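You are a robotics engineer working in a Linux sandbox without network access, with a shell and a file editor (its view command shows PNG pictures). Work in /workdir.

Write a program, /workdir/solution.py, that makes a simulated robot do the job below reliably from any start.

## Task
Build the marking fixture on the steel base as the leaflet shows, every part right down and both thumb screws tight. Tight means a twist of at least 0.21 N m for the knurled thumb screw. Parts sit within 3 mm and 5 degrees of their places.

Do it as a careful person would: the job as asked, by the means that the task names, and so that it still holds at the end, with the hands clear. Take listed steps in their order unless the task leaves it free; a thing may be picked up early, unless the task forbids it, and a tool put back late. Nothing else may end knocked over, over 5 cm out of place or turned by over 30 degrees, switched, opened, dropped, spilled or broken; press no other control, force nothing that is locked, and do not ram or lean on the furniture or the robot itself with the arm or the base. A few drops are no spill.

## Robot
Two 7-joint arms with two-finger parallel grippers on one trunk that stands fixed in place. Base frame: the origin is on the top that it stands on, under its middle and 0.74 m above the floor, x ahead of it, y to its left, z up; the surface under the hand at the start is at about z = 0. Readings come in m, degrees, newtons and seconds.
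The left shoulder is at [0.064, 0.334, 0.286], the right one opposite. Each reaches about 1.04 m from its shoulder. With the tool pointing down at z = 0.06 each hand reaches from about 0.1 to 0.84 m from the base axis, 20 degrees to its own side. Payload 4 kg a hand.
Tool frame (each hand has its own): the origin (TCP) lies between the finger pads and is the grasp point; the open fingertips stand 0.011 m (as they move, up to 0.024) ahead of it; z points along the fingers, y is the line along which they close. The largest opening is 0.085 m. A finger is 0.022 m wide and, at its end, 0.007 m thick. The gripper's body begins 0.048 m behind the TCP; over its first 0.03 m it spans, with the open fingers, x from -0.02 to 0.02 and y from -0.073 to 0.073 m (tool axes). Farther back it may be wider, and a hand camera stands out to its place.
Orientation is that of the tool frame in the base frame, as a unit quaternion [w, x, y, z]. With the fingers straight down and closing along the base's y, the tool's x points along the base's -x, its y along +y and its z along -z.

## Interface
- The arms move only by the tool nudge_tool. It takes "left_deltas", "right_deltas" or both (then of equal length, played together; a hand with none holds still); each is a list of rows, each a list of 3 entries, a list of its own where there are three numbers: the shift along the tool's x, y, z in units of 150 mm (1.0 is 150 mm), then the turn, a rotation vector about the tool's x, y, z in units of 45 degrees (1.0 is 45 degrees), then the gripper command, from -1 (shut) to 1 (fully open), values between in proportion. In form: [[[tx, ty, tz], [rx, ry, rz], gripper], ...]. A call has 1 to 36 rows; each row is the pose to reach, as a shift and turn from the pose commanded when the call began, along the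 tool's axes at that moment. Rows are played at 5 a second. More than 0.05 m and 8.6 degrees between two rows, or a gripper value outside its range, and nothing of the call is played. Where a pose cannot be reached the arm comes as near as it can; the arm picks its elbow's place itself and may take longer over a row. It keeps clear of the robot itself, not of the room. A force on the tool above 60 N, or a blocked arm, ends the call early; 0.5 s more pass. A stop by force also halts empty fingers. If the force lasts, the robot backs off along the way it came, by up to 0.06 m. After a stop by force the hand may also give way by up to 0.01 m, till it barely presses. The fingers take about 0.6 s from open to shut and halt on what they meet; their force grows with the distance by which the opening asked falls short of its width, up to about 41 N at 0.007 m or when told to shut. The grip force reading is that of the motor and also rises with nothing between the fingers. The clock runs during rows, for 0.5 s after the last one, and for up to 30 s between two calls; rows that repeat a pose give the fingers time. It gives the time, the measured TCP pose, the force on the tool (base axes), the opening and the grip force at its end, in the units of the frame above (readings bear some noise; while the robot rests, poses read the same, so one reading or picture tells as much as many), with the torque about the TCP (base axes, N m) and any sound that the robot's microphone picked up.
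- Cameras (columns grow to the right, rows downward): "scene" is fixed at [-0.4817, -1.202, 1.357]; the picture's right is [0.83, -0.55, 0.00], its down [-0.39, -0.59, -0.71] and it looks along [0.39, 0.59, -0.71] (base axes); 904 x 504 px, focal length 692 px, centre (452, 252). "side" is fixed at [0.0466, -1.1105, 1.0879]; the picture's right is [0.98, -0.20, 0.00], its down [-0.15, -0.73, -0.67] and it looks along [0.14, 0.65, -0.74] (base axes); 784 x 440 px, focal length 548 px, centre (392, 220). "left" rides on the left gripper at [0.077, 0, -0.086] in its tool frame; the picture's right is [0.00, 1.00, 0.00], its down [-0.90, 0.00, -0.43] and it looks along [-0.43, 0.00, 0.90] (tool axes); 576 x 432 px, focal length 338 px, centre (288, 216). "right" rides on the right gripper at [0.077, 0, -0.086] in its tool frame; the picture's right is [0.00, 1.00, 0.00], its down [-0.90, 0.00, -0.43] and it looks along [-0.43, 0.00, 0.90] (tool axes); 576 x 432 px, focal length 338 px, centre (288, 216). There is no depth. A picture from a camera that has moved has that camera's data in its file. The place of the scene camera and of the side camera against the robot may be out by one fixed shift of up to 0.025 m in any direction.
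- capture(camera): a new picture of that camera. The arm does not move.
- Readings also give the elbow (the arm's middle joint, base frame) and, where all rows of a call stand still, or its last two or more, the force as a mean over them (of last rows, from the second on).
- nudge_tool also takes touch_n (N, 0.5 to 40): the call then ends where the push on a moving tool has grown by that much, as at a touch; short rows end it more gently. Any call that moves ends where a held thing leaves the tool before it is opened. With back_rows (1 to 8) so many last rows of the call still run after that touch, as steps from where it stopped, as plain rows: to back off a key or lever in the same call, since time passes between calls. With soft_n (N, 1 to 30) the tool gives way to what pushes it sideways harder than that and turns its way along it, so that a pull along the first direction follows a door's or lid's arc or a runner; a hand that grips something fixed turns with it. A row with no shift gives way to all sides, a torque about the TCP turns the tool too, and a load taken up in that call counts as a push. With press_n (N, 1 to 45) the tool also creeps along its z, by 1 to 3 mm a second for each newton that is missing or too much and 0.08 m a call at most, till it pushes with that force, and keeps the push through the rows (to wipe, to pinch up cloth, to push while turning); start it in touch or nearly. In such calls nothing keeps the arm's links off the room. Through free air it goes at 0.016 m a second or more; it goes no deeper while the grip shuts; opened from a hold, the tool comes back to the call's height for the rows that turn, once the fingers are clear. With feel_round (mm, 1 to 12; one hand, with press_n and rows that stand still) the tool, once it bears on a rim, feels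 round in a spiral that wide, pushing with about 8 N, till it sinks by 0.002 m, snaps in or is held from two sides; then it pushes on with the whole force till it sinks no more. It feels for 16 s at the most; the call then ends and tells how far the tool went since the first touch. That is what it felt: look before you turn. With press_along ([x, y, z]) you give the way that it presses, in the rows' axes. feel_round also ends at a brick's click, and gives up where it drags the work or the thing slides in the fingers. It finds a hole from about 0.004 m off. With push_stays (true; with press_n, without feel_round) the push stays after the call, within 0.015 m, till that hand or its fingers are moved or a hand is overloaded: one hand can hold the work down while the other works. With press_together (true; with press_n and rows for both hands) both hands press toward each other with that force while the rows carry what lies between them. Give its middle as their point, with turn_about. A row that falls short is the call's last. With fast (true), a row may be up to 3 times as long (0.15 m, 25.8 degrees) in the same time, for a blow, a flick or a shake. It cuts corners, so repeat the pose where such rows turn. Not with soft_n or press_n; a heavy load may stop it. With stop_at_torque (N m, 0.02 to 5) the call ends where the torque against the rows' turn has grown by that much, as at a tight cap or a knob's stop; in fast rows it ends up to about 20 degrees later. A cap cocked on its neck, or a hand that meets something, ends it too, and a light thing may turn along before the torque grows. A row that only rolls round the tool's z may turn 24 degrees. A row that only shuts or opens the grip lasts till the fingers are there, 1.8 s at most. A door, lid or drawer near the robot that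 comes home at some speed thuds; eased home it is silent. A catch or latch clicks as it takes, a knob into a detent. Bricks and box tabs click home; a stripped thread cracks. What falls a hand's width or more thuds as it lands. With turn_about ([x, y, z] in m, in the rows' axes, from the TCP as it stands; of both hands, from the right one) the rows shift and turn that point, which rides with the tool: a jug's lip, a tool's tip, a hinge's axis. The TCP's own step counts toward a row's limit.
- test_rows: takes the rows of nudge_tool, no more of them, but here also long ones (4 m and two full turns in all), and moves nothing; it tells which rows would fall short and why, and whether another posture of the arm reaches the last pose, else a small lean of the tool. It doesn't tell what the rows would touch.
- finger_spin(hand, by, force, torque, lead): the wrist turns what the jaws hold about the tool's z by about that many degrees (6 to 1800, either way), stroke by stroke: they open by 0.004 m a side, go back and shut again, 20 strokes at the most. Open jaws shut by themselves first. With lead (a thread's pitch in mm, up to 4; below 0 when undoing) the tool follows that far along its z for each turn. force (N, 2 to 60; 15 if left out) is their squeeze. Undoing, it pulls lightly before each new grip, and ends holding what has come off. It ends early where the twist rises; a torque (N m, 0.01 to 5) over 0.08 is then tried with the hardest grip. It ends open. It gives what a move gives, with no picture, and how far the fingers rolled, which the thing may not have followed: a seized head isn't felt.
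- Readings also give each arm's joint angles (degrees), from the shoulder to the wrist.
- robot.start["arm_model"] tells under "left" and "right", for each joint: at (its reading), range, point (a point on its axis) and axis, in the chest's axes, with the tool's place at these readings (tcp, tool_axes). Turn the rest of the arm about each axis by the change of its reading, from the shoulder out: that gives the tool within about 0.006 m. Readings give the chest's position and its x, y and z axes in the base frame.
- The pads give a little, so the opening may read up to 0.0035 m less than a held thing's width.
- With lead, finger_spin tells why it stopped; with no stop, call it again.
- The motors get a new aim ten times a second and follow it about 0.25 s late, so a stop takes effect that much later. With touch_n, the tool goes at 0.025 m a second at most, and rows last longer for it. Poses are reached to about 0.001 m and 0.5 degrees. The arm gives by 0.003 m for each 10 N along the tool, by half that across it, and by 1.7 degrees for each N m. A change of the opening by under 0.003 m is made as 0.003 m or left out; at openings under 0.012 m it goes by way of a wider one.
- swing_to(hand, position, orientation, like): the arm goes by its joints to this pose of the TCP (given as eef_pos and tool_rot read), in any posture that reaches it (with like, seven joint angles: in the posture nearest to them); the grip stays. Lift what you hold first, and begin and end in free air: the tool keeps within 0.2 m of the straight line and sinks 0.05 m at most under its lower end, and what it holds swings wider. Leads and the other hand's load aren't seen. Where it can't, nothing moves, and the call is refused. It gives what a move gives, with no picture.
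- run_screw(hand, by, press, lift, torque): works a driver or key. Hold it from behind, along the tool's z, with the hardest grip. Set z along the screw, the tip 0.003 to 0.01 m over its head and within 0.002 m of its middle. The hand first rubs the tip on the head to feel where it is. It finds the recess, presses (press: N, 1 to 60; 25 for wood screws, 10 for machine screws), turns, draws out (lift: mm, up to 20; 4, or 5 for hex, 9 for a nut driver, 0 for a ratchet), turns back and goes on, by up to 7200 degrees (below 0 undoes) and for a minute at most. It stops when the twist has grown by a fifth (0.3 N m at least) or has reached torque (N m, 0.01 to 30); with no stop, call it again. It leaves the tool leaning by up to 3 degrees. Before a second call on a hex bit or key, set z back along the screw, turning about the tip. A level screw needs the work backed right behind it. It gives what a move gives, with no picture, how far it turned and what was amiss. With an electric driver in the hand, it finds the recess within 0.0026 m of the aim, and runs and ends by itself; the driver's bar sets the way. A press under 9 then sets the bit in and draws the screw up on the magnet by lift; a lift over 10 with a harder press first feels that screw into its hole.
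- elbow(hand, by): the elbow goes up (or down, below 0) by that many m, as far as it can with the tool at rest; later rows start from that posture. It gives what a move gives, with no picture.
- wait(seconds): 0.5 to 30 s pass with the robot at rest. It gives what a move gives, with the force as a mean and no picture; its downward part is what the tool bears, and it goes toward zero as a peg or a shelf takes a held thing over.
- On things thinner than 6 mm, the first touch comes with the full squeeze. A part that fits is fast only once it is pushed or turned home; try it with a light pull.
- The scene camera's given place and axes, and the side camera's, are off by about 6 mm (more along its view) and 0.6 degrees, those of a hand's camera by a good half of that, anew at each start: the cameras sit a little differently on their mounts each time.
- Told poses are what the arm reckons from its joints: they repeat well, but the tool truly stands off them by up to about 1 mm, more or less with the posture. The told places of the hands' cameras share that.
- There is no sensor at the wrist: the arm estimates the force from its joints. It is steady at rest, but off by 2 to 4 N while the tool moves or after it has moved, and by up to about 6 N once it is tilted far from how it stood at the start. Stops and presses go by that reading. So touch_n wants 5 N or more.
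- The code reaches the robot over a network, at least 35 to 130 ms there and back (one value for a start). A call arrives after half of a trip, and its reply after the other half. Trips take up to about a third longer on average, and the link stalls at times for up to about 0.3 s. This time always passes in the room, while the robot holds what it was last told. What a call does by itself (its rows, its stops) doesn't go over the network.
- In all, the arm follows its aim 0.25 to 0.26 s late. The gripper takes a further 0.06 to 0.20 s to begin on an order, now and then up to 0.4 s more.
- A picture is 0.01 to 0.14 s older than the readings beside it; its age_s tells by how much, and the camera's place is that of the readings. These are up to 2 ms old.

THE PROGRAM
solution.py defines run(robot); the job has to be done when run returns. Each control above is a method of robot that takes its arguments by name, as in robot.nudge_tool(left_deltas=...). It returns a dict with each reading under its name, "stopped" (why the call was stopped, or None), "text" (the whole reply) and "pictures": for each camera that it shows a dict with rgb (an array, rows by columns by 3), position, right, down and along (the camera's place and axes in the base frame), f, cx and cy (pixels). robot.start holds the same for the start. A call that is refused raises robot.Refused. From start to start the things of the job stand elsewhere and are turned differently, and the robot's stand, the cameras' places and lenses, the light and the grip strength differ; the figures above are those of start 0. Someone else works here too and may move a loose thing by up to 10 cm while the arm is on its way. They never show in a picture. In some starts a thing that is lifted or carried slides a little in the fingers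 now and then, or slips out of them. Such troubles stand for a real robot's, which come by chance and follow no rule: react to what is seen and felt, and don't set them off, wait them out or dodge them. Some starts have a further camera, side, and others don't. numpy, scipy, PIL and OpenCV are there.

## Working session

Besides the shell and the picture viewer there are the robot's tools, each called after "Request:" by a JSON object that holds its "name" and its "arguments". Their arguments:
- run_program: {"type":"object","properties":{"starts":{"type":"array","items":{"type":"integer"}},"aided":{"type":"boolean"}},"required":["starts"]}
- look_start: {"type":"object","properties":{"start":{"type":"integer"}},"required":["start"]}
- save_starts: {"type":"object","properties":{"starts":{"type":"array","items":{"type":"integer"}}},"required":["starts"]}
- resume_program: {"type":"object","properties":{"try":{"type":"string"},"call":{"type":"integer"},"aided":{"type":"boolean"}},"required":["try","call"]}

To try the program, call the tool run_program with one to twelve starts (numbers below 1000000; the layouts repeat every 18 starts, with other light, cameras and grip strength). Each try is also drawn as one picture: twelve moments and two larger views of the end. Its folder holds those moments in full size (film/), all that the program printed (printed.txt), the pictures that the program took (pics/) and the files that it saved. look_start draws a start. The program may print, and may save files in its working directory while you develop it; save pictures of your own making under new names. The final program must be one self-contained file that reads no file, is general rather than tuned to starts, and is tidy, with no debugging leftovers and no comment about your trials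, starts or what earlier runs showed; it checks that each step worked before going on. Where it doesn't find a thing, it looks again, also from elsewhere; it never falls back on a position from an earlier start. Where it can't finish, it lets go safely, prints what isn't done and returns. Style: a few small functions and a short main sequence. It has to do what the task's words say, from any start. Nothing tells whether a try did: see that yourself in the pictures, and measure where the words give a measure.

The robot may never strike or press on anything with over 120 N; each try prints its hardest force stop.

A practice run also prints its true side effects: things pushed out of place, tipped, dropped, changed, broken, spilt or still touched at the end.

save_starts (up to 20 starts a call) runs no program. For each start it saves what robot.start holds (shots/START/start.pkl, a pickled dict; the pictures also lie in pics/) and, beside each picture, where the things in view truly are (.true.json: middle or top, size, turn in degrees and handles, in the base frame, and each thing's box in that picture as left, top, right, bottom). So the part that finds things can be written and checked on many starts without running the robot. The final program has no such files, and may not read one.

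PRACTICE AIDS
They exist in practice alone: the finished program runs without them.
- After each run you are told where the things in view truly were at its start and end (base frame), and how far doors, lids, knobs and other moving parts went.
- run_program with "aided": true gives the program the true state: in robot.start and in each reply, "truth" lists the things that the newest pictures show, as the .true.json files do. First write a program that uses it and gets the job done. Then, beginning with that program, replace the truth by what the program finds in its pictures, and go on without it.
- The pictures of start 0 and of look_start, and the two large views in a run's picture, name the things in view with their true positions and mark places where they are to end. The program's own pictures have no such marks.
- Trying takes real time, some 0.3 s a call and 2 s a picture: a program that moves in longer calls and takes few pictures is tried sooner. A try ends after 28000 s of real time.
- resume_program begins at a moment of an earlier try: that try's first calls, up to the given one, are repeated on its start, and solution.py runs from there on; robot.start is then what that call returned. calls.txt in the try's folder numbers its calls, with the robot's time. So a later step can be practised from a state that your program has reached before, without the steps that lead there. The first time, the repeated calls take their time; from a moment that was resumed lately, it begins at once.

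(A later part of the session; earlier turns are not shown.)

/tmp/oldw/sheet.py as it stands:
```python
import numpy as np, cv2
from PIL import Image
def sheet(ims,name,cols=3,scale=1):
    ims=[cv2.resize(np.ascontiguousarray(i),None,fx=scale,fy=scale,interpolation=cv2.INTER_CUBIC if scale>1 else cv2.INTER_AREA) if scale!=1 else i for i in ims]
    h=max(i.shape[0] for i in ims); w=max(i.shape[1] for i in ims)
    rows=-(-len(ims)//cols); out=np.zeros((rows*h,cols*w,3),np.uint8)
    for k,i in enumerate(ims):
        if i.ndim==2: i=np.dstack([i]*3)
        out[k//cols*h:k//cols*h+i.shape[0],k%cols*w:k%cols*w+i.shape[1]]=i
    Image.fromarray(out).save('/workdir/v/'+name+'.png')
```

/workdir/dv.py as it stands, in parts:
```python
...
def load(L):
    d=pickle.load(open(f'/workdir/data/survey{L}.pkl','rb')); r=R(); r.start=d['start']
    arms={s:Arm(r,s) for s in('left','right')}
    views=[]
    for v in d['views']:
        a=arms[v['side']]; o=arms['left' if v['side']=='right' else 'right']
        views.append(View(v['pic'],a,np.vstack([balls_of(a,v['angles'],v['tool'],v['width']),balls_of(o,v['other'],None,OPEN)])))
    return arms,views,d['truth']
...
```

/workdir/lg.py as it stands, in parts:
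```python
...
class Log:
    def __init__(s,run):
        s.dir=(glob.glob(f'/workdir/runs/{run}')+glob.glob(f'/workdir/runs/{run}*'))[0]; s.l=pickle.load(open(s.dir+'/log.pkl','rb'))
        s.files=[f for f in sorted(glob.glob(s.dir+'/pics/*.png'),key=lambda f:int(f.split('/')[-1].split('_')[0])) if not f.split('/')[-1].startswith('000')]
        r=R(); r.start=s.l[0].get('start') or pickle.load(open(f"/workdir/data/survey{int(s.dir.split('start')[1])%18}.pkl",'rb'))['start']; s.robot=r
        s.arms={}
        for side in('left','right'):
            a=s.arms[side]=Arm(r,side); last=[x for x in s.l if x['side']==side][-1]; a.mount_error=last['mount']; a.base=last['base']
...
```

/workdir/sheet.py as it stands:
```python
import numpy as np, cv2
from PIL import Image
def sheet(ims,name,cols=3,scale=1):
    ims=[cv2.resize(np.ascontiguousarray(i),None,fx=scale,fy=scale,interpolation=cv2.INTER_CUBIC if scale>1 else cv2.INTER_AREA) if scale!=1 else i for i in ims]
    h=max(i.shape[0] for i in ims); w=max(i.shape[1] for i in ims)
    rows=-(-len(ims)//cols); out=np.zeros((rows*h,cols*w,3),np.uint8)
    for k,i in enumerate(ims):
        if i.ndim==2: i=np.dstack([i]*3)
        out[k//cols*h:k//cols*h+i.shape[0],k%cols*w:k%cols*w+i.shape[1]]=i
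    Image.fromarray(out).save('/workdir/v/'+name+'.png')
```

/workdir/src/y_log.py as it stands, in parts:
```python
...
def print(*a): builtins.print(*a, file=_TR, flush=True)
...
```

Request:
{"name": "run_program", "arguments": {"starts": [156,157,158,159,160,161,163,164,165,166,167,168]}}

```text
start 156: the program ran to its end; ended at 1971 s after 608 calls; force stops 0; side effects: none; picture: runs/059_start156/film.png
truly, at the start (base frame, m): blue nest plate middle [0.401, 0.192, 0.017], turned 2.0 degrees; dowel pin middle [0.442, -0.209, 0.015], turned 1.0 degrees; grooved post middle [0.352, -0.394, 0.046], turned -84.0 degrees; dowel pin middle [0.158, -0.123, 0.015], turned -83.0 degrees; grooved post middle [0.359, -0.454, 0.046], turned 96.0 degrees; round spigot middle [0.312, 0.392, 0.012], turned 147.0 degrees; brass stop pin middle [0.134, 0.076, 0.019], turned -71.0 degrees; round spigot middle [0.164, 0.384, 0.011], turned -47.0 degrees; brass stop pin middle [0.578, 0.35, 0.019], turned -51.0 degrees; round spigot middle [0.395, 0.474, 0.011], turned -159.0 degrees; brass stop pin middle [0.46, 0.039, 0.019], turned 47.0 degrees; orange beam shield middle [0.265, -0.286, 0.049], turned -80.0 degrees; knurled thumb screw middle [0.478, -0.428, 0.014], turned 99.0 degrees; knurled thumb screw middle [0.545, -0.449, 0.014], turned 150.0 degrees; fixture leaflet middle [0.631, -0.104, 0.133], turned -94.0 degrees; plate rest middle [0.401, 0.192, 0.006], turned -88.0 degrees
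truly, at the end (base frame, m): blue nest plate middle [0.264, -0.055, 0.023], turned -90.0 degrees; dowel pin middle [0.25, 0.053, 0.018], turned 169.0 degrees; grooved post middle [0.337, -0.175, 0.046], turned 90.0 degrees; dowel pin middle [0.25, -0.163, 0.018], turned -33.0 degrees; grooved post middle [0.337, 0.065, 0.046], turned -90.0 degrees; round spigot middle [0.264, -0.055, 0.029], turned -108.0 degrees; brass stop pin middle [0.284, -0.084, 0.037], turned 40.0 degrees; round spigot middle [0.264, 0.015, 0.029], turned -100.0 degrees; brass stop pin middle [0.283, -0.154, 0.037], turned -3.0 degrees; round spigot middle [0.263, -0.125, 0.029], turned 31.0 degrees; brass stop pin middle [0.284, -0.014, 0.037], turned 2.0 degrees; orange beam shield middle [0.337, -0.055, 0.073], turned 0.0 degrees; knurled thumb screw middle [0.264, -0.19, 0.032], turned 109.0 degrees; knurled thumb screw middle [0.264, 0.08, 0.032], turned 20.0 degrees
The fixture is built.

start 157: the program ran to its end; ended at 1925 s after 595 calls; force stops 0; side effects: none; picture: runs/059_start157/film.png
truly, at the start (base frame, m): blue nest plate middle [0.353, 0.345, 0.017], turned 0.0 degrees; dowel pin middle [0.401, -0.37, 0.015], turned 56.0 degrees; grooved post middle [0.473, -0.231, 0.046], turned -95.0 degrees; dowel pin middle [0.207, -0.361, 0.015], turned 142.0 degrees; grooved post middle [0.468, -0.291, 0.046], turned 85.0 degrees; brass stop pin middle [0.363, 0.215, 0.019], turned -37.0 degrees; round spigot middle [0.558, 0.447, 0.011], turned -160.0 degrees; brass stop pin middle [0.339, 0.403, 0.019], turned 33.0 degrees; round spigot middle [0.427, 0.182, 0.011], turned 154.0 degrees; brass stop pin middle [0.486, 0.225, 0.019], turned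 156.0 degrees; orange beam shield middle [0.355, -0.134, 0.049], turned -83.0 degrees; knurled thumb screw middle [0.073, -0.172, 0.014], turned -68.0 degrees; knurled thumb screw middle [0.236, -0.3, 0.014], turned 121.0 degrees; shield rest middle [0.355, -0.134, 0.01], turned -83.0 degrees; fixture leaflet middle [0.632, 0.052, 0.133], turned -86.0 degrees; screw block middle [0.391, -0.254, 0.008], turned -95.0 degrees
truly, at the end (base frame, m): blue nest plate middle [0.214, 0.095, 0.023], turned -90.0 degrees; dowel pin middle [0.2, 0.203, 0.018], turned 165.0 degrees; grooved post middle [0.287, -0.025, 0.046], turned 90.0 degrees; dowel pin middle [0.2, -0.013, 0.018], turned -168.0 degrees; grooved post middle [0.287, 0.215, 0.046], turned -90.0 degrees; round spigot middle [0.213, 0.025, 0.029], turned -140.0 degrees; brass stop pin middle [0.233, 0.136, 0.037], turned 144.0 degrees; round spigot middle [0.214, 0.095, 0.029], turned -79.0 degrees; brass stop pin middle [0.233, -0.004, 0.037], turned 55.0 degrees; round spigot middle [0.213, 0.165, 0.029], turned -89.0 degrees; brass stop pin middle [0.233, 0.066, 0.037], turned 173.0 degrees; orange beam shield middle [0.287, 0.096, 0.073], turned -180.0 degrees; knurled thumb screw middle [0.214, -0.04, 0.032], turned 155.0 degrees; knurled thumb screw middle [0.214, 0.23, 0.032], turned -38.0 degrees
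truly, parts that move: brown mailer left inner wall turns from 90 (shut) to 0 (open) degrees: 0 at the start, 0 to 0 on the way, 0 at the end
The fixture is built.

start 158: the program ran to its end; ended at 2028 s after 640 calls; force stops 0; side effects: none; picture: runs/059_start158/film.png
truly, at the start (base frame, m): blue nest plate middle [0.403, 0.307, 0.017], turned 0.0 degrees; dowel pin middle [0.41, -0.394, 0.015], turned -39.0 degrees; grooved post middle [0.455, -0.274, 0.046], turned -90.0 degrees; dowel pin middle [0.176, -0.167, 0.015], turned -128.0 degrees; grooved post middle [0.455, -0.334, 0.046], turned 90.0 degrees; round spigot middle [0.46, 0.137, 0.011], turned 93.0 degrees; brass stop pin middle [0.235, 0.359, 0.006], turned 117.0 degrees; round spigot middle [0.189, 0.49, 0.011], turned -109.0 degrees; brass stop pin middle [0.548, 0.502, 0.019], turned -123.0 degrees; round spigot middle [0.384, 0.226, 0.011], turned -114.0 degrees; brass stop pin middle [0.642, 0.319, 0.019], turned -46.0 degrees; orange beam shield middle [0.339, -0.193, 0.049], turned -88.0 degrees; knurled thumb screw middle [0.57, -0.351, 0.014], turned 52.0 degrees; knurled thumb screw middle [0.282, -0.42, 0.014], turned 30.0 degrees; plate rest middle [0.403, 0.307, 0.006], turned -90.0 degrees; shield rest middle [0.339, -0.193, 0.01], turned -88.0 degrees
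truly, at the end (base frame, m): blue nest plate middle [0.264, 0.045, 0.023], turned -90.0 degrees; dowel pin middle [0.25, 0.153, 0.018], turned -3.0 degrees; grooved post middle [0.337, -0.075, 0.046], turned 90.0 degrees; dowel pin middle [0.25, -0.063, 0.018], turned -57.0 degrees; grooved post middle [0.337, 0.165, 0.046], turned -90.0 degrees; round spigot middle [0.264, 0.044, 0.029], turned -140.0 degrees; brass stop pin middle [0.283, 0.015, 0.037], turned -75.0 degrees; round spigot middle [0.263, -0.025, 0.029], turned -78.0 degrees; brass stop pin middle [0.283, -0.055, 0.037], turned 144.0 degrees; round spigot middle [0.264, 0.115, 0.029], turned 107.0 degrees; brass stop pin middle [0.284, 0.086, 0.037], turned -1.0 degrees; orange beam shield middle [0.337, 0.044, 0.073], turned -180.0 degrees; knurled thumb screw middle [0.264, 0.18, 0.032], turned 53.0 degrees; knurled thumb screw middle [0.264, -0.09, 0.032], turned -172.0 degrees
The fixture is built.

start 159: the program ran to its end; ended at 1880 s after 574 calls; force stops 0; side effects: none; picture: runs/059_start159/film.png
truly, at the start (base frame, m): blue nest plate middle [0.311, 0.349, 0.017], turned 2.0 degrees; dowel pin middle [0.546, -0.197, 0.015], turned 121.0 degrees; grooved post middle [0.393, -0.221, 0.046], turned -80.0 degrees; dowel pin middle [0.399, 0.042, 0.015], turned 91.0 degrees; grooved post middle [0.403, -0.28, 0.046], turned 100.0 degrees; round spigot middle [0.219, 0.598, 0.011], turned 33.0 degrees; brass stop pin middle [0.464, 0.286, 0.019], turned 173.0 degrees; round spigot middle [0.35, 0.618, 0.011], turned 10.0 degrees; brass stop pin middle [0.502, 0.247, 0.019], turned 94.0 degrees; round spigot middle [0.399, 0.155, 0.011], turned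 -138.0 degrees; brass stop pin middle [0.535, 0.491, 0.019], turned -44.0 degrees; orange beam shield middle [0.338, -0.14, 0.049], turned -92.0 degrees; knurled thumb screw middle [0.314, -0.235, 0.024], turned -80.0 degrees; knurled thumb screw middle [0.449, -0.393, 0.014], turned 57.0 degrees; spigot block middle [0.327, 0.477, 0.008], turned -90.0 degrees; plate rest middle [0.311, 0.349, 0.006], turned -88.0 degrees
truly, at the end (base frame, m): blue nest plate middle [0.215, 0.095, 0.023], turned -90.0 degrees; dowel pin middle [0.2, 0.203, 0.018], turned 16.0 degrees; grooved post middle [0.287, -0.025, 0.046], turned 90.0 degrees; dowel pin middle [0.2, -0.013, 0.018], turned 79.0 degrees; grooved post middle [0.287, 0.215, 0.046], turned -90.0 degrees; round spigot middle [0.214, 0.096, 0.029], turned 2.0 degrees; brass stop pin middle [0.235, 0.066, 0.037], turned -43.0 degrees; round spigot middle [0.214, 0.026, 0.029], turned -66.0 degrees; brass stop pin middle [0.235, 0.136, 0.037], turned 11.0 degrees; round spigot middle [0.214, 0.165, 0.029], turned -28.0 degrees; brass stop pin middle [0.235, -0.004, 0.037], turned -47.0 degrees; orange beam shield middle [0.287, 0.096, 0.073], turned 0.0 degrees; knurled thumb screw middle [0.214, -0.04, 0.032], turned 1.0 degrees; knurled thumb screw middle [0.214, 0.23, 0.032], turned 38.0 degrees
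truly, parts that move: brown mailer left inner wall turns from 90 (shut) to 0 (open) degrees: 0 at the start, 0 to 0 on the way, 0 at the end
The fixture is built.

start 160: the program ran to its end; ended at 2846 s after 913 calls; force stops 0; side effects: none; picture: runs/059_start160/film.png
truly, at the start (base frame, m): blue nest plate middle [0.273, 0.255, 0.017], turned -3.0 degrees; dowel pin middle [0.059, -0.243, 0.015], turned 167.0 degrees; grooved post middle [0.41, -0.333, 0.046], turned -93.0 degrees; dowel pin middle [0.397, -0.447, 0.015], turned -18.0 degrees; grooved post middle [0.407, -0.393, 0.046], turned 87.0 degrees; round spigot middle [0.182, 0.474, 0.011], turned -137.0 degrees; brass stop pin middle [0.248, 0.504, 0.019], turned 7.0 degrees; round spigot middle [0.465, 0.524, 0.011], turned 39.0 degrees; brass stop pin middle [0.39, 0.189, 0.019], turned -148.0 degrees; round spigot middle [0.399, 0.052, 0.011], turned -172.0 degrees; brass stop pin middle [0.42, 0.463, 0.019], turned 144.0 degrees; orange beam shield middle [0.267, -0.226, 0.049], turned -91.0 degrees; knurled thumb screw middle [0.511, -0.4, 0.014], turned -180.0 degrees; knurled thumb screw middle [0.478, -0.482, 0.014], turned -30.0 degrees; fixture leaflet middle [0.595, 0.038, 0.133], turned -88.0 degrees; shield rest middle [0.267, -0.226, 0.01], turned -91.0 degrees
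truly, at the end (base frame, m): blue nest plate middle [0.214, -0.005, 0.023], turned -90.0 degrees; dowel pin middle [0.2, -0.113, 0.018], turned -146.0 degrees; grooved post middle [0.287, 0.115, 0.046], turned -90.0 degrees; dowel pin middle [0.2, 0.103, 0.018], turned 122.0 degrees; grooved post middle [0.287, -0.125, 0.046], turned 90.0 degrees; round spigot middle [0.214, -0.005, 0.029], turned 115.0 degrees; brass stop pin middle [0.234, -0.104, 0.037], turned -78.0 degrees; round spigot middle [0.214, -0.074, 0.029], turned 65.0 degrees; brass stop pin middle [0.234, 0.036, 0.037], turned -89.0 degrees; round spigot middle [0.214, 0.065, 0.029], turned -61.0 degrees; brass stop pin middle [0.234, -0.034, 0.037], turned -24.0 degrees; orange beam shield middle [0.287, -0.004, 0.073], turned 0.0 degrees; knurled thumb screw middle [0.214, 0.13, 0.032], turned 57.0 degrees; knurled thumb screw middle [0.214, -0.14, 0.032], turned 20.0 degrees
thumb screw: stopped (right hand): the held thing left the tool; the commanded pose is now the measured one
grooved post: stopped (right hand): the held thing left the tool; the commanded pose is now the measured one
The fixture is built.

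start 161: the program ran to its end; ended at 1918 s after 589 calls; force stops 0; side effects: none; picture: runs/059_start161/film.png
truly, at the start (base frame, m): blue nest plate middle [0.398, 0.297, 0.017], turned 5.0 degrees; dowel pin middle [0.218, -0.369, 0.015], turned 79.0 degrees; grooved post middle [0.413, -0.281, 0.046], turned -57.0 degrees; dowel pin middle [0.125, -0.181, 0.015], turned 51.0 degrees; grooved post middle [0.446, -0.331, 0.046], turned 123.0 degrees; round spigot middle [0.207, 0.538, 0.011], turned 134.0 degrees; brass stop pin middle [0.391, 0.203, 0.019], turned 75.0 degrees; round spigot middle [0.59, 0.485, 0.011], turned 157.0 degrees; brass stop pin middle [0.3, 0.514, 0.019], turned 12.0 degrees; round spigot middle [0.18, 0.305, 0.011], turned 38.0 degrees; brass stop pin middle [0.511, 0.448, 0.019], turned -126.0 degrees; orange beam shield middle [0.341, -0.182, 0.049], turned -90.0 degrees; knurled thumb screw middle [0.346, -0.325, 0.024], turned -57.0 degrees; knurled thumb screw middle [0.373, -0.421, 0.017], turned -43.0 degrees; plate rest middle [0.398, 0.297, 0.006], turned -85.0 degrees; spigot block middle [0.377, 0.427, 0.008], turned -90.0 degrees
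truly, at the end (base frame, m): blue nest plate middle [0.264, 0.045, 0.023], turned -90.0 degrees; dowel pin middle [0.25, 0.153, 0.018], turned -27.0 degrees; grooved post middle [0.337, -0.075, 0.046], turned 90.0 degrees; dowel pin middle [0.25, -0.063, 0.018], turned -24.0 degrees; grooved post middle [0.337, 0.165, 0.046], turned -90.0 degrees; round spigot middle [0.264, -0.025, 0.029], turned -179.0 degrees; brass stop pin middle [0.284, 0.086, 0.037], turned 44.0 degrees; round spigot middle [0.264, 0.045, 0.029], turned 125.0 degrees; brass stop pin middle [0.284, -0.054, 0.037], turned 166.0 degrees; round spigot middle [0.264, 0.115, 0.029], turned 12.0 degrees; brass stop pin middle [0.284, 0.016, 0.037], turned -67.0 degrees; orange beam shield middle [0.337, 0.046, 0.073], turned 180.0 degrees; knurled thumb screw middle [0.264, -0.09, 0.032], turned -115.0 degrees; knurled thumb screw middle [0.264, 0.18, 0.032], turned -31.0 degrees
The fixture is built.

start 163: the program ran to its end; ended at 1912 s after 600 calls; force stops 0; side effects: none; picture: runs/059_start163/film.png
truly, at the start (base frame, m): blue nest plate middle [0.387, 0.286, 0.017], turned -7.0 degrees; dowel pin middle [0.371, 0.003, 0.015], turned -62.0 degrees; grooved post middle [0.457, -0.28, 0.046], turned -90.0 degrees; dowel pin middle [0.212, -0.336, 0.015], turned 106.0 degrees; grooved post middle [0.457, -0.34, 0.046], turned 90.0 degrees; round spigot middle [0.647, 0.35, 0.011], turned -97.0 degrees; brass stop pin middle [0.424, 0.116, 0.019], turned 39.0 degrees; round spigot middle [0.345, 0.566, 0.011], turned -120.0 degrees; brass stop pin middle [0.461, 0.08, 0.019], turned 128.0 degrees; round spigot middle [0.192, 0.41, 0.011], turned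 -142.0 degrees; brass stop pin middle [0.43, 0.359, 0.019], turned -79.0 degrees; orange beam shield middle [0.291, -0.186, 0.049], turned -88.0 degrees; knurled thumb screw middle [0.534, -0.357, 0.014], turned -155.0 degrees; knurled thumb screw middle [0.281, -0.44, 0.014], turned 145.0 degrees; fixture leaflet middle [0.624, -0.02, 0.133], turned -83.0 degrees; screw block middle [0.377, -0.31, 0.008], turned -90.0 degrees
truly, at the end (base frame, m): blue nest plate middle [0.264, 0.044, 0.023], turned -90.0 degrees; dowel pin middle [0.25, 0.153, 0.018], turned -123.0 degrees; grooved post middle [0.337, -0.075, 0.046], turned 90.0 degrees; dowel pin middle [0.25, -0.063, 0.018], turned -80.0 degrees; grooved post middle [0.337, 0.165, 0.046], turned -90.0 degrees; round spigot middle [0.264, 0.114, 0.029], turned -123.0 degrees; brass stop pin middle [0.284, 0.015, 0.037], turned 66.0 degrees; round spigot middle [0.264, -0.025, 0.029], turned 15.0 degrees; brass stop pin middle [0.284, 0.086, 0.037], turned 21.0 degrees; round spigot middle [0.263, 0.044, 0.029], turned -149.0 degrees; brass stop pin middle [0.283, -0.054, 0.037], turned 14.0 degrees; orange beam shield middle [0.337, 0.046, 0.073], turned 0.0 degrees; knurled thumb screw middle [0.264, -0.09, 0.032], turned 89.0 degrees; knurled thumb screw middle [0.264, 0.18, 0.032], turned 54.0 degrees
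thumb screw: the thumb screw is not where it was
The fixture is built.

start 164: the program ran to its end; ended at 2103 s after 694 calls; force stops 0; side effects: none; picture: runs/059_start164/film.png
truly, at the start (base frame, m): blue nest plate middle [0.356, 0.194, 0.017], turned 1.0 degrees; dowel pin middle [0.157, -0.427, 0.015], turned -147.0 degrees; grooved post middle [0.447, -0.38, 0.046], turned -88.0 degrees; dowel pin middle [0.564, -0.376, 0.015], turned 50.0 degrees; grooved post middle [0.45, -0.44, 0.046], turned 92.0 degrees; round spigot middle [0.433, 0.485, 0.011], turned -94.0 degrees; brass stop pin middle [0.565, 0.336, 0.019], turned -91.0 degrees; round spigot middle [0.105, 0.179, 0.011], turned 86.0 degrees; brass stop pin middle [0.491, 0.133, 0.019], turned -96.0 degrees; round spigot middle [0.193, 0.44, 0.011], turned 61.0 degrees; brass stop pin middle [0.097, 0.081, 0.019], turned -141.0 degrees; orange beam shield middle [0.359, -0.288, 0.049], turned -79.0 degrees; knurled thumb screw middle [0.244, -0.42, 0.014], turned 66.0 degrees; knurled thumb screw middle [0.263, -0.538, 0.014], turned 107.0 degrees; fixture leaflet middle [0.62, -0.118, 0.133], turned -83.0 degrees; plate rest middle [0.356, 0.194, 0.006], turned -89.0 degrees
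truly, at the end (base frame, m): blue nest plate middle [0.264, -0.055, 0.023], turned -90.0 degrees; dowel pin middle [0.25, 0.053, 0.018], turned 51.0 degrees; grooved post middle [0.337, -0.175, 0.046], turned 90.0 degrees; dowel pin middle [0.25, -0.163, 0.018], turned -126.0 degrees; grooved post middle [0.337, 0.065, 0.046], turned -90.0 degrees; round spigot middle [0.263, -0.125, 0.029], turned 20.0 degrees; brass stop pin middle [0.283, -0.154, 0.037], turned 106.0 degrees; round spigot middle [0.264, 0.014, 0.029], turned -146.0 degrees; brass stop pin middle [0.284, -0.014, 0.037], turned -95.0 degrees; round spigot middle [0.264, -0.056, 0.029], turned -169.0 degrees; brass stop pin middle [0.283, -0.084, 0.037], turned -11.0 degrees; orange beam shield middle [0.337, -0.056, 0.073], turned 0.0 degrees; knurled thumb screw middle [0.264, -0.19, 0.032], turned -158.0 degrees; knurled thumb screw middle [0.264, 0.08, 0.032], turned 36.0 degrees
brass pin: stopped (right hand): the held thing left the tool; the commanded pose is now the measured one
beam shield: the beam shield is not in the hand
The fixture is built.

start 165: the program ran to its end; ended at 1887 s after 573 calls; force stops 0; side effects: none; picture: runs/059_start165/film.png
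truly, at the start (base frame, m): blue nest plate middle [0.379, 0.252, 0.017], turned 1.0 degrees; dowel pin middle [0.423, -0.116, 0.015], turned 51.0 degrees; grooved post middle [0.393, -0.375, 0.046], turned -95.0 degrees; dowel pin middle [0.417, -0.196, 0.015], turned -95.0 degrees; grooved post middle [0.388, -0.434, 0.046], turned 85.0 degrees; round spigot middle [0.183, 0.477, 0.011], turned -123.0 degrees; brass stop pin middle [0.41, 0.082, 0.019], turned -139.0 degrees; round spigot middle [0.573, 0.361, 0.011], turned 173.0 degrees; brass stop pin middle [0.12, 0.16, 0.019], turned -77.0 degrees; round spigot middle [0.309, 0.513, 0.011], turned -95.0 degrees; brass stop pin middle [0.092, 0.41, 0.019], turned 145.0 degrees; orange beam shield middle [0.283, -0.234, 0.049], turned -108.0 degrees; knurled thumb screw middle [0.313, -0.368, 0.024], turned -95.0 degrees; knurled thumb screw middle [0.475, -0.356, 0.014], turned 68.0 degrees; fixture leaflet middle [0.622, -0.081, 0.133], turned -93.0 degrees; shield rest middle [0.283, -0.234, 0.01], turned -108.0 degrees
truly, at the end (base frame, m): blue nest plate middle [0.264, -0.006, 0.023], turned -90.0 degrees; dowel pin middle [0.25, -0.113, 0.018], turned 56.0 degrees; grooved post middle [0.337, -0.125, 0.046], turned 90.0 degrees; dowel pin middle [0.25, 0.103, 0.018], turned 108.0 degrees; grooved post middle [0.337, 0.115, 0.046], turned -90.0 degrees; round spigot middle [0.264, -0.005, 0.029], turned -152.0 degrees; brass stop pin middle [0.284, 0.035, 0.037], turned 178.0 degrees; round spigot middle [0.264, 0.065, 0.029], turned -19.0 degrees; brass stop pin middle [0.283, -0.035, 0.037], turned 24.0 degrees; round spigot middle [0.263, -0.076, 0.029], turned 88.0 degrees; brass stop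 pin middle [0.283, -0.105, 0.037], turned -80.0 degrees; orange beam shield middle [0.337, -0.004, 0.073], turned 0.0 degrees; knurled thumb screw middle [0.264, 0.13, 0.032], turned -168.0 degrees; knurled thumb screw middle [0.264, -0.14, 0.032], turned -142.0 degrees
The fixture is built.

start 166: the program ran to its end; ended at 2176 s after 691 calls; force stops 0; side effects: none; picture: runs/059_start166/film.png
truly, at the start (base frame, m): blue nest plate middle [0.376, 0.185, 0.017], turned 1.0 degrees; dowel pin middle [0.554, -0.177, 0.015], turned 77.0 degrees; grooved post middle [0.461, -0.376, 0.046], turned -96.0 degrees; dowel pin middle [0.214, -0.415, 0.015], turned 57.0 degrees; grooved post middle [0.456, -0.436, 0.046], turned 84.0 degrees; round spigot middle [0.551, 0.375, 0.011], turned -74.0 degrees; brass stop pin middle [0.29, 0.46, 0.019], turned 88.0 degrees; round spigot middle [0.617, 0.236, 0.011], turned 90.0 degrees; brass stop pin middle [0.444, -0.146, 0.019], turned 46.0 degrees; round spigot middle [0.551, -0.054, 0.011], turned 32.0 degrees; brass stop pin middle [0.307, 0.406, 0.019], turned 168.0 degrees; orange beam shield middle [0.416, -0.274, 0.049], turned -84.0 degrees; knurled thumb screw middle [0.382, -0.368, 0.024], turned -96.0 degrees; knurled thumb screw middle [0.402, -0.522, 0.014], turned 3.0 degrees; plate rest middle [0.376, 0.185, 0.006], turned -89.0 degrees; spigot block middle [0.377, 0.327, 0.008], turned -90.0 degrees
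truly, at the end (base frame, m): blue nest plate middle [0.263, -0.056, 0.023], turned -90.0 degrees; dowel pin middle [0.25, -0.163, 0.018], turned 55.0 degrees; grooved post middle [0.337, -0.175, 0.046], turned 90.0 degrees; dowel pin middle [0.25, 0.053, 0.018], turned -9.0 degrees; grooved post middle [0.337, 0.065, 0.046], turned -90.0 degrees; round spigot middle [0.263, -0.125, 0.029], turned -85.0 degrees; brass stop pin middle [0.283, -0.154, 0.037], turned 29.0 degrees; round spigot middle [0.264, -0.056, 0.029], turned 101.0 degrees; brass stop pin middle [0.284, -0.015, 0.037], turned 90.0 degrees; round spigot middle [0.264, 0.014, 0.029], turned -152.0 degrees; brass stop pin middle [0.283, -0.084, 0.037], turned -69.0 degrees; orange beam shield middle [0.337, -0.056, 0.073], turned 0.0 degrees; knurled thumb screw middle [0.264, -0.19, 0.032], turned 178.0 degrees; knurled thumb screw middle [0.264, 0.08, 0.032], turned 63.0 degrees
thumb screw: the thumb screw is not in the hand
spigot: the spigot is not in the hand
spigot: stopped (right hand): the held thing left the tool; the commanded pose is now the measured one
The fixture is built.

start 167: the program ran to its end; ended at 1822 s after 576 calls; force stops 0; side effects: none; picture: runs/059_start167/film.png
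truly, at the start (base frame, m): blue nest plate middle [0.382, 0.222, 0.017], turned -1.0 degrees; dowel pin middle [0.536, -0.257, 0.015], turned 16.0 degrees; grooved post middle [0.457, -0.33, 0.046], turned -90.0 degrees; dowel pin middle [0.151, -0.286, 0.015], turned -106.0 degrees; grooved post middle [0.457, -0.39, 0.046], turned 90.0 degrees; round spigot middle [0.12, 0.225, 0.011], turned 28.0 degrees; brass stop pin middle [0.445, 0.127, 0.019], turned 104.0 degrees; round spigot middle [0.577, 0.299, 0.011], turned -90.0 degrees; brass stop pin middle [0.337, 0.287, 0.019], turned -79.0 degrees; round spigot middle [0.173, 0.359, 0.011], turned 139.0 degrees; brass stop pin middle [0.481, 0.13, 0.019], turned 69.0 degrees; orange beam shield middle [0.362, -0.215, 0.049], turned -72.0 degrees; knurled thumb screw middle [0.598, -0.343, 0.014], turned 64.0 degrees; knurled thumb screw middle [0.338, -0.503, 0.014], turned 91.0 degrees; plate rest middle [0.382, 0.222, 0.006], turned -91.0 degrees; shield rest middle [0.362, -0.215, 0.01], turned -72.0 degrees
truly, at the end (base frame, m): blue nest plate middle [0.264, -0.005, 0.023], turned -90.0 degrees; dowel pin middle [0.25, -0.113, 0.018], turned -146.0 degrees; grooved post middle [0.337, -0.125, 0.046], turned 90.0 degrees; grooved post middle [0.337, 0.115, 0.046], turned -90.0 degrees; round spigot middle [0.263, 0.065, 0.029], turned -2.0 degrees; brass stop pin middle [0.284, 0.036, 0.037], turned 74.0 degrees; round spigot middle [0.264, -0.005, 0.029], turned -110.0 degrees; brass stop pin middle [0.285, -0.104, 0.037], turned -108.0 degrees; round spigot middle [0.265, -0.075, 0.029], turned -150.0 degrees; brass stop pin middle [0.284, -0.034, 0.037], turned 85.0 degrees; orange beam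 shield middle [0.338, -0.004, 0.073], turned 180.0 degrees; knurled thumb screw middle [0.264, -0.14, 0.032], turned 111.0 degrees; knurled thumb screw middle [0.264, 0.13, 0.032], turned 36.0 degrees
The fixture is built.

start 168: the program ran to its end; ended at 2008 s after 635 calls; force stops 0; side effects: none; picture: runs/059_start168/film.png
truly, at the start (base frame, m): blue nest plate middle [0.291, 0.2, 0.017], turned -4.0 degrees; dowel pin middle [0.171, -0.176, 0.015], turned -167.0 degrees; grooved post middle [0.457, -0.38, 0.046], turned -90.0 degrees; dowel pin middle [0.242, -0.356, 0.015], turned -89.0 degrees; grooved post middle [0.457, -0.44, 0.046], turned 90.0 degrees; round spigot middle [0.175, 0.373, 0.011], turned 52.0 degrees; brass stop pin middle [0.534, 0.079, 0.019], turned -143.0 degrees; round spigot middle [0.516, 0.381, 0.017], turned -115.0 degrees; brass stop pin middle [0.447, 0.453, 0.019], turned 107.0 degrees; round spigot middle [0.26, 0.368, 0.011], turned -60.0 degrees; brass stop pin middle [0.449, -0.041, 0.019], turned -151.0 degrees; orange beam shield middle [0.382, -0.278, 0.049], turned -91.0 degrees; knurled thumb screw middle [0.401, -0.349, 0.018], turned 89.0 degrees; knurled thumb screw middle [0.556, -0.477, 0.014], turned 85.0 degrees; fixture leaflet middle [0.636, -0.164, 0.133], turned -87.0 degrees; shield rest middle [0.382, -0.278, 0.01], turned -91.0 degrees
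truly, at the end (base frame, m): blue nest plate middle [0.264, -0.055, 0.023], turned -90.0 degrees; dowel pin middle [0.25, -0.163, 0.018], turned -159.0 degrees; grooved post middle [0.337, -0.175, 0.046], turned 90.0 degrees; dowel pin middle [0.25, 0.053, 0.018], turned 81.0 degrees; grooved post middle [0.337, 0.065, 0.046], turned -90.0 degrees; round spigot middle [0.265, -0.055, 0.029], turned -170.0 degrees; brass stop pin middle [0.284, -0.084, 0.037], turned -113.0 degrees; round spigot middle [0.264, -0.125, 0.029], turned -174.0 degrees; brass stop pin middle [0.284, -0.155, 0.037], turned 67.0 degrees; round spigot middle [0.264, 0.014, 0.029], turned -50.0 degrees; brass stop pin middle [0.284, -0.015, 0.037], turned 44.0 degrees; orange beam shield middle [0.337, -0.054, 0.073], turned 180.0 degrees; knurled thumb screw middle [0.264, -0.19, 0.032], turned 133.0 degrees; knurled thumb screw middle [0.264, 0.08, 0.032], turned -157.0 degrees
thumb screw: the thumb screw is not in the hand
The fixture is built.
```

```bash
cd /workdir; ls runs/059_start167 runs/059_start167/film | head -40; ls runs/059_start167/pics | tail -5; for d in runs/059_*; do echo "== $d $(grep -c finger_spin $d/calls.txt) spins"; cat $d/printed.txt | cut -c1-140; done
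```

```text
runs/059_start167:
calls.txt
film
film.png
pics
printed.txt
solution.py

runs/059_start167/film:
00_0s.png
01_50s.png
02_90s.png
03_144s.png
04_248s.png
05_346s.png
06_453s.png
07_724s.png
08_1100s.png
09_1359s.png
10_1594s.png
11_1822s.png
611_right.png
626_right.json
626_right.png
629_right.json
629_right.png
== runs/059_start156 6 spins
The fixture is built.
== runs/059_start157 4 spins
The fixture is built.
== runs/059_start158 4 spins
The fixture is built.
== runs/059_start159 4 spins
The fixture is built.
== runs/059_start160 4 spins
thumb screw: stopped (right hand): the held thing left the tool; the commanded pose is now the measured one
grooved post: stopped (right hand): the held thing left the tool; the commanded pose is now the measured one
The fixture is built.
== runs/059_start161 5 spins
The fixture is built.
== runs/059_start163 4 spins
thumb screw: the thumb screw is not where it was
The fixture is built.
== runs/059_start164 4 spins
brass pin: stopped (right hand): the held thing left the tool; the commanded pose is now the measured one
beam shield: the beam shield is not in the hand
The fixture is built.
== runs/059_start165 4 spins
The fixture is built.
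== runs/059_start166 5 spins
thumb screw: the thumb screw is not in the hand
spigot: the spigot is not in the hand
spigot: stopped (right hand): the held thing left the tool; the commanded pose is now the measured one
The fixture is built.
== runs/059_start167 4 spins
The fixture is built.
== runs/059_start168 4 spins
thumb screw: the thumb screw is not in the hand
The fixture is built.
```

View /workdir/runs/059_start167/film.png

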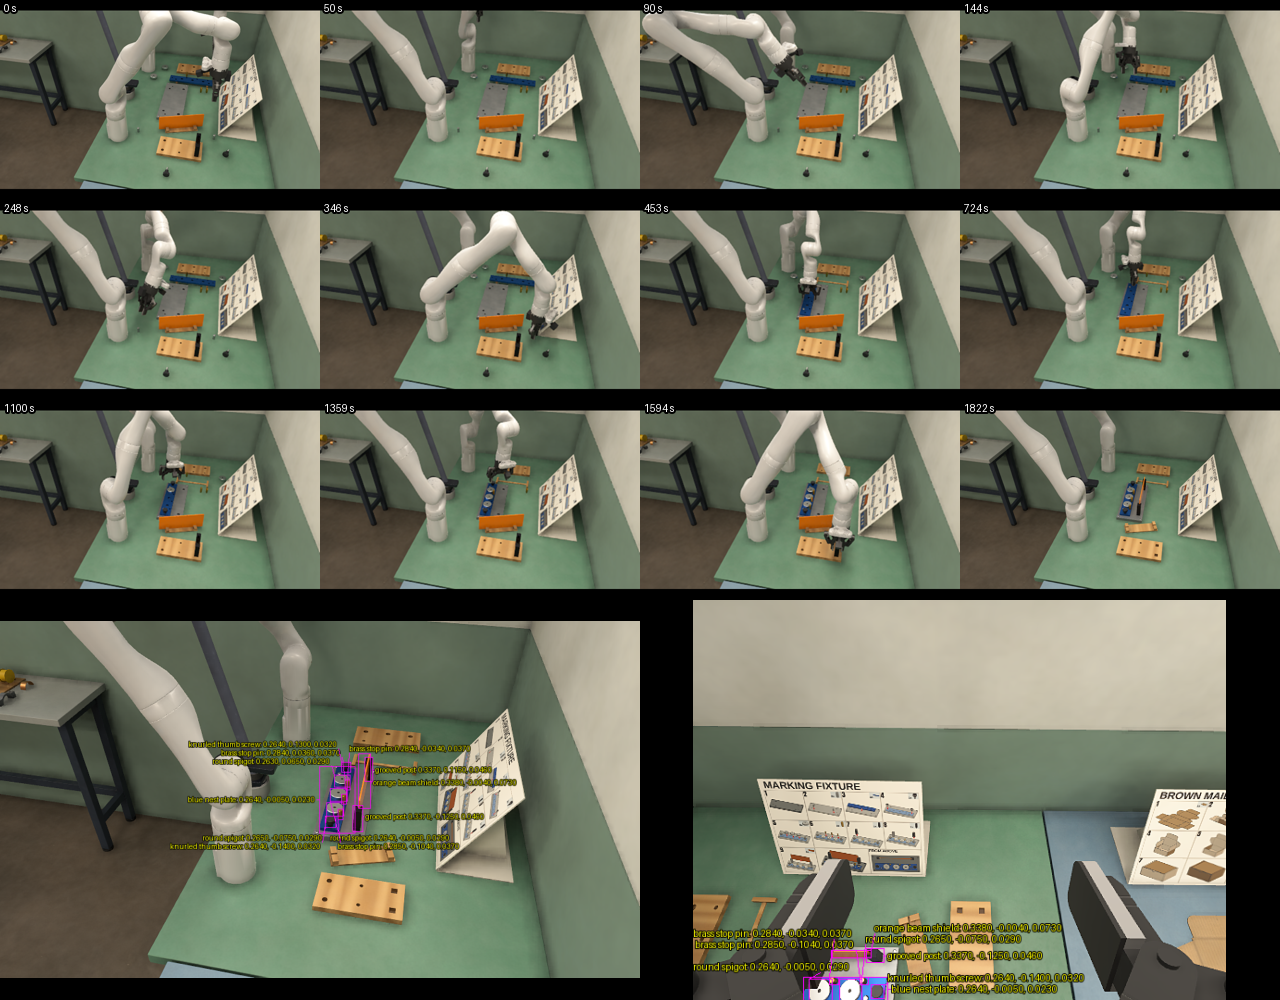

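```bash
cd /workdir && python - <<'E'
import glob,json,cv2,numpy as np
from sheet import sheet
d='runs/059_start167'
fs=sorted(glob.glob(d+'/pics/*.png'),key=lambda f:int(f.split('/')[-1].split('_')[0]))
ims=[]
p=np.array([0.25,0.103,0.033])
for f in fs[::-1]:
    if 'scene' in f or 'side' in f: continue
    j=json.load(open(f[:-4]+'.json')); j=j.get('camera',j) if isinstance(j.get('camera',None),dict) else j
    v=p-np.array(j['position']); z=v@j['along']; u=(j['cx']+j['f']*(v@j['right'])/z, j['cy']+j['f']*(v@j['down'])/z)
    if z>0 and 20<u[0]<556 and 20<u[1]<300:
        im=cv2.imread(f)[...,::-1]; r=int(j['f']*0.06/z); c=cv2.resize(cv2.getRectSubPix(np.ascontiguousarray(im),(2*r,2*r),u),(400,400),interpolation=cv2.INTER_CUBIC)
        cv2.circle(c,(200,200),40,(255,0,0),1); cv2.putText(c,f.split('/')[-1],(5,20),0,0.6,(255,255,0),2); ims.append(c)
    if len(ims)==3: break
e=cv2.imread(d+'/film/11_1822s.png')[...,::-1]; print(e.shape,fs[-1])
h,w=e.shape[:2]; c=cv2.resize(np.ascontiguousarray(e[int(h*.33):int(h*.63),int(w*.45):int(w*.62)]),(400,400),interpolation=cv2.INTER_CUBIC); ims.append(c)
sheet(ims,'t',4,1)
E
tail -3 runs/059_start167/calls.txt
```

```text
(400, 640, 3) runs/059_start167/pics/629_right.png
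573 1816.8 s capture
574 1817.7 s swing_to
575 1822.1 s swing_to
```

View /workdir/v/t.png

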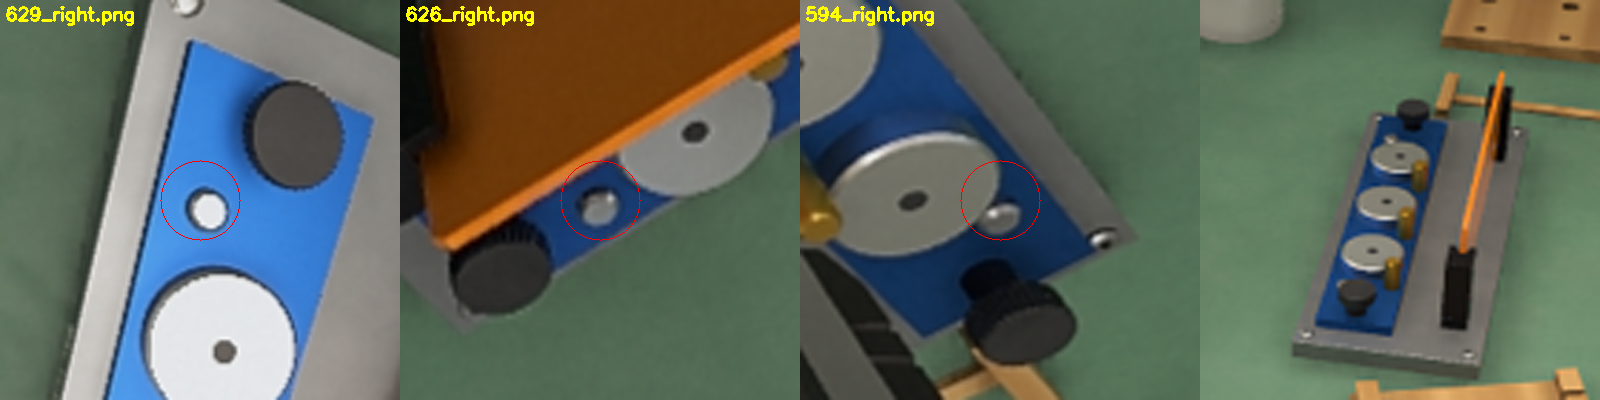

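```bash
cd /workdir && for d in runs/059_*; do cmp solution.py $d/solution.py || echo DIFF $d; done; echo same-check done; grep -n "^import\|^from" solution.py; grep -c "DEV\|open(\|truth" solution.py; ls -d runs/*_start{156,157,158,159,160,161,163,164,165,166,167,168}; tail -18 solution.py
```

```text
same-check done
7:import collections
8:import contextlib
9:import functools
10:import itertools
11:from dataclasses import dataclass, field
13:import cv2
14:import numpy as np
15:from scipy.sparse.csgraph import dijkstra
16:from scipy.spatial.transform import Rotation
0
runs/059_start156
runs/059_start157
runs/059_start158
runs/059_start159
runs/059_start160
runs/059_start161
runs/059_start163
runs/059_start164
runs/059_start165
runs/059_start166
runs/059_start167
runs/059_start168
    raise Trouble("a thumb screw could not be tightened")


def run(robot):
    bench, steps = Bench(robot), list(STEPS)
    try:
        bench.survey()
        while steps:
            part = mount(bench, steps[0])
            if part.kind is SCREW:
                tighten(bench, part)
            steps.pop(0)
        print("The fixture is built.")
    except Trouble as trouble:
        print(f"Stopped: {trouble}. Not done: {', '.join(step.kind.name for step in steps)}.")
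    for arm in bench.arms:
        with contextlib.suppress(Trouble):
            bench.go(arm, PARKED[None])
```

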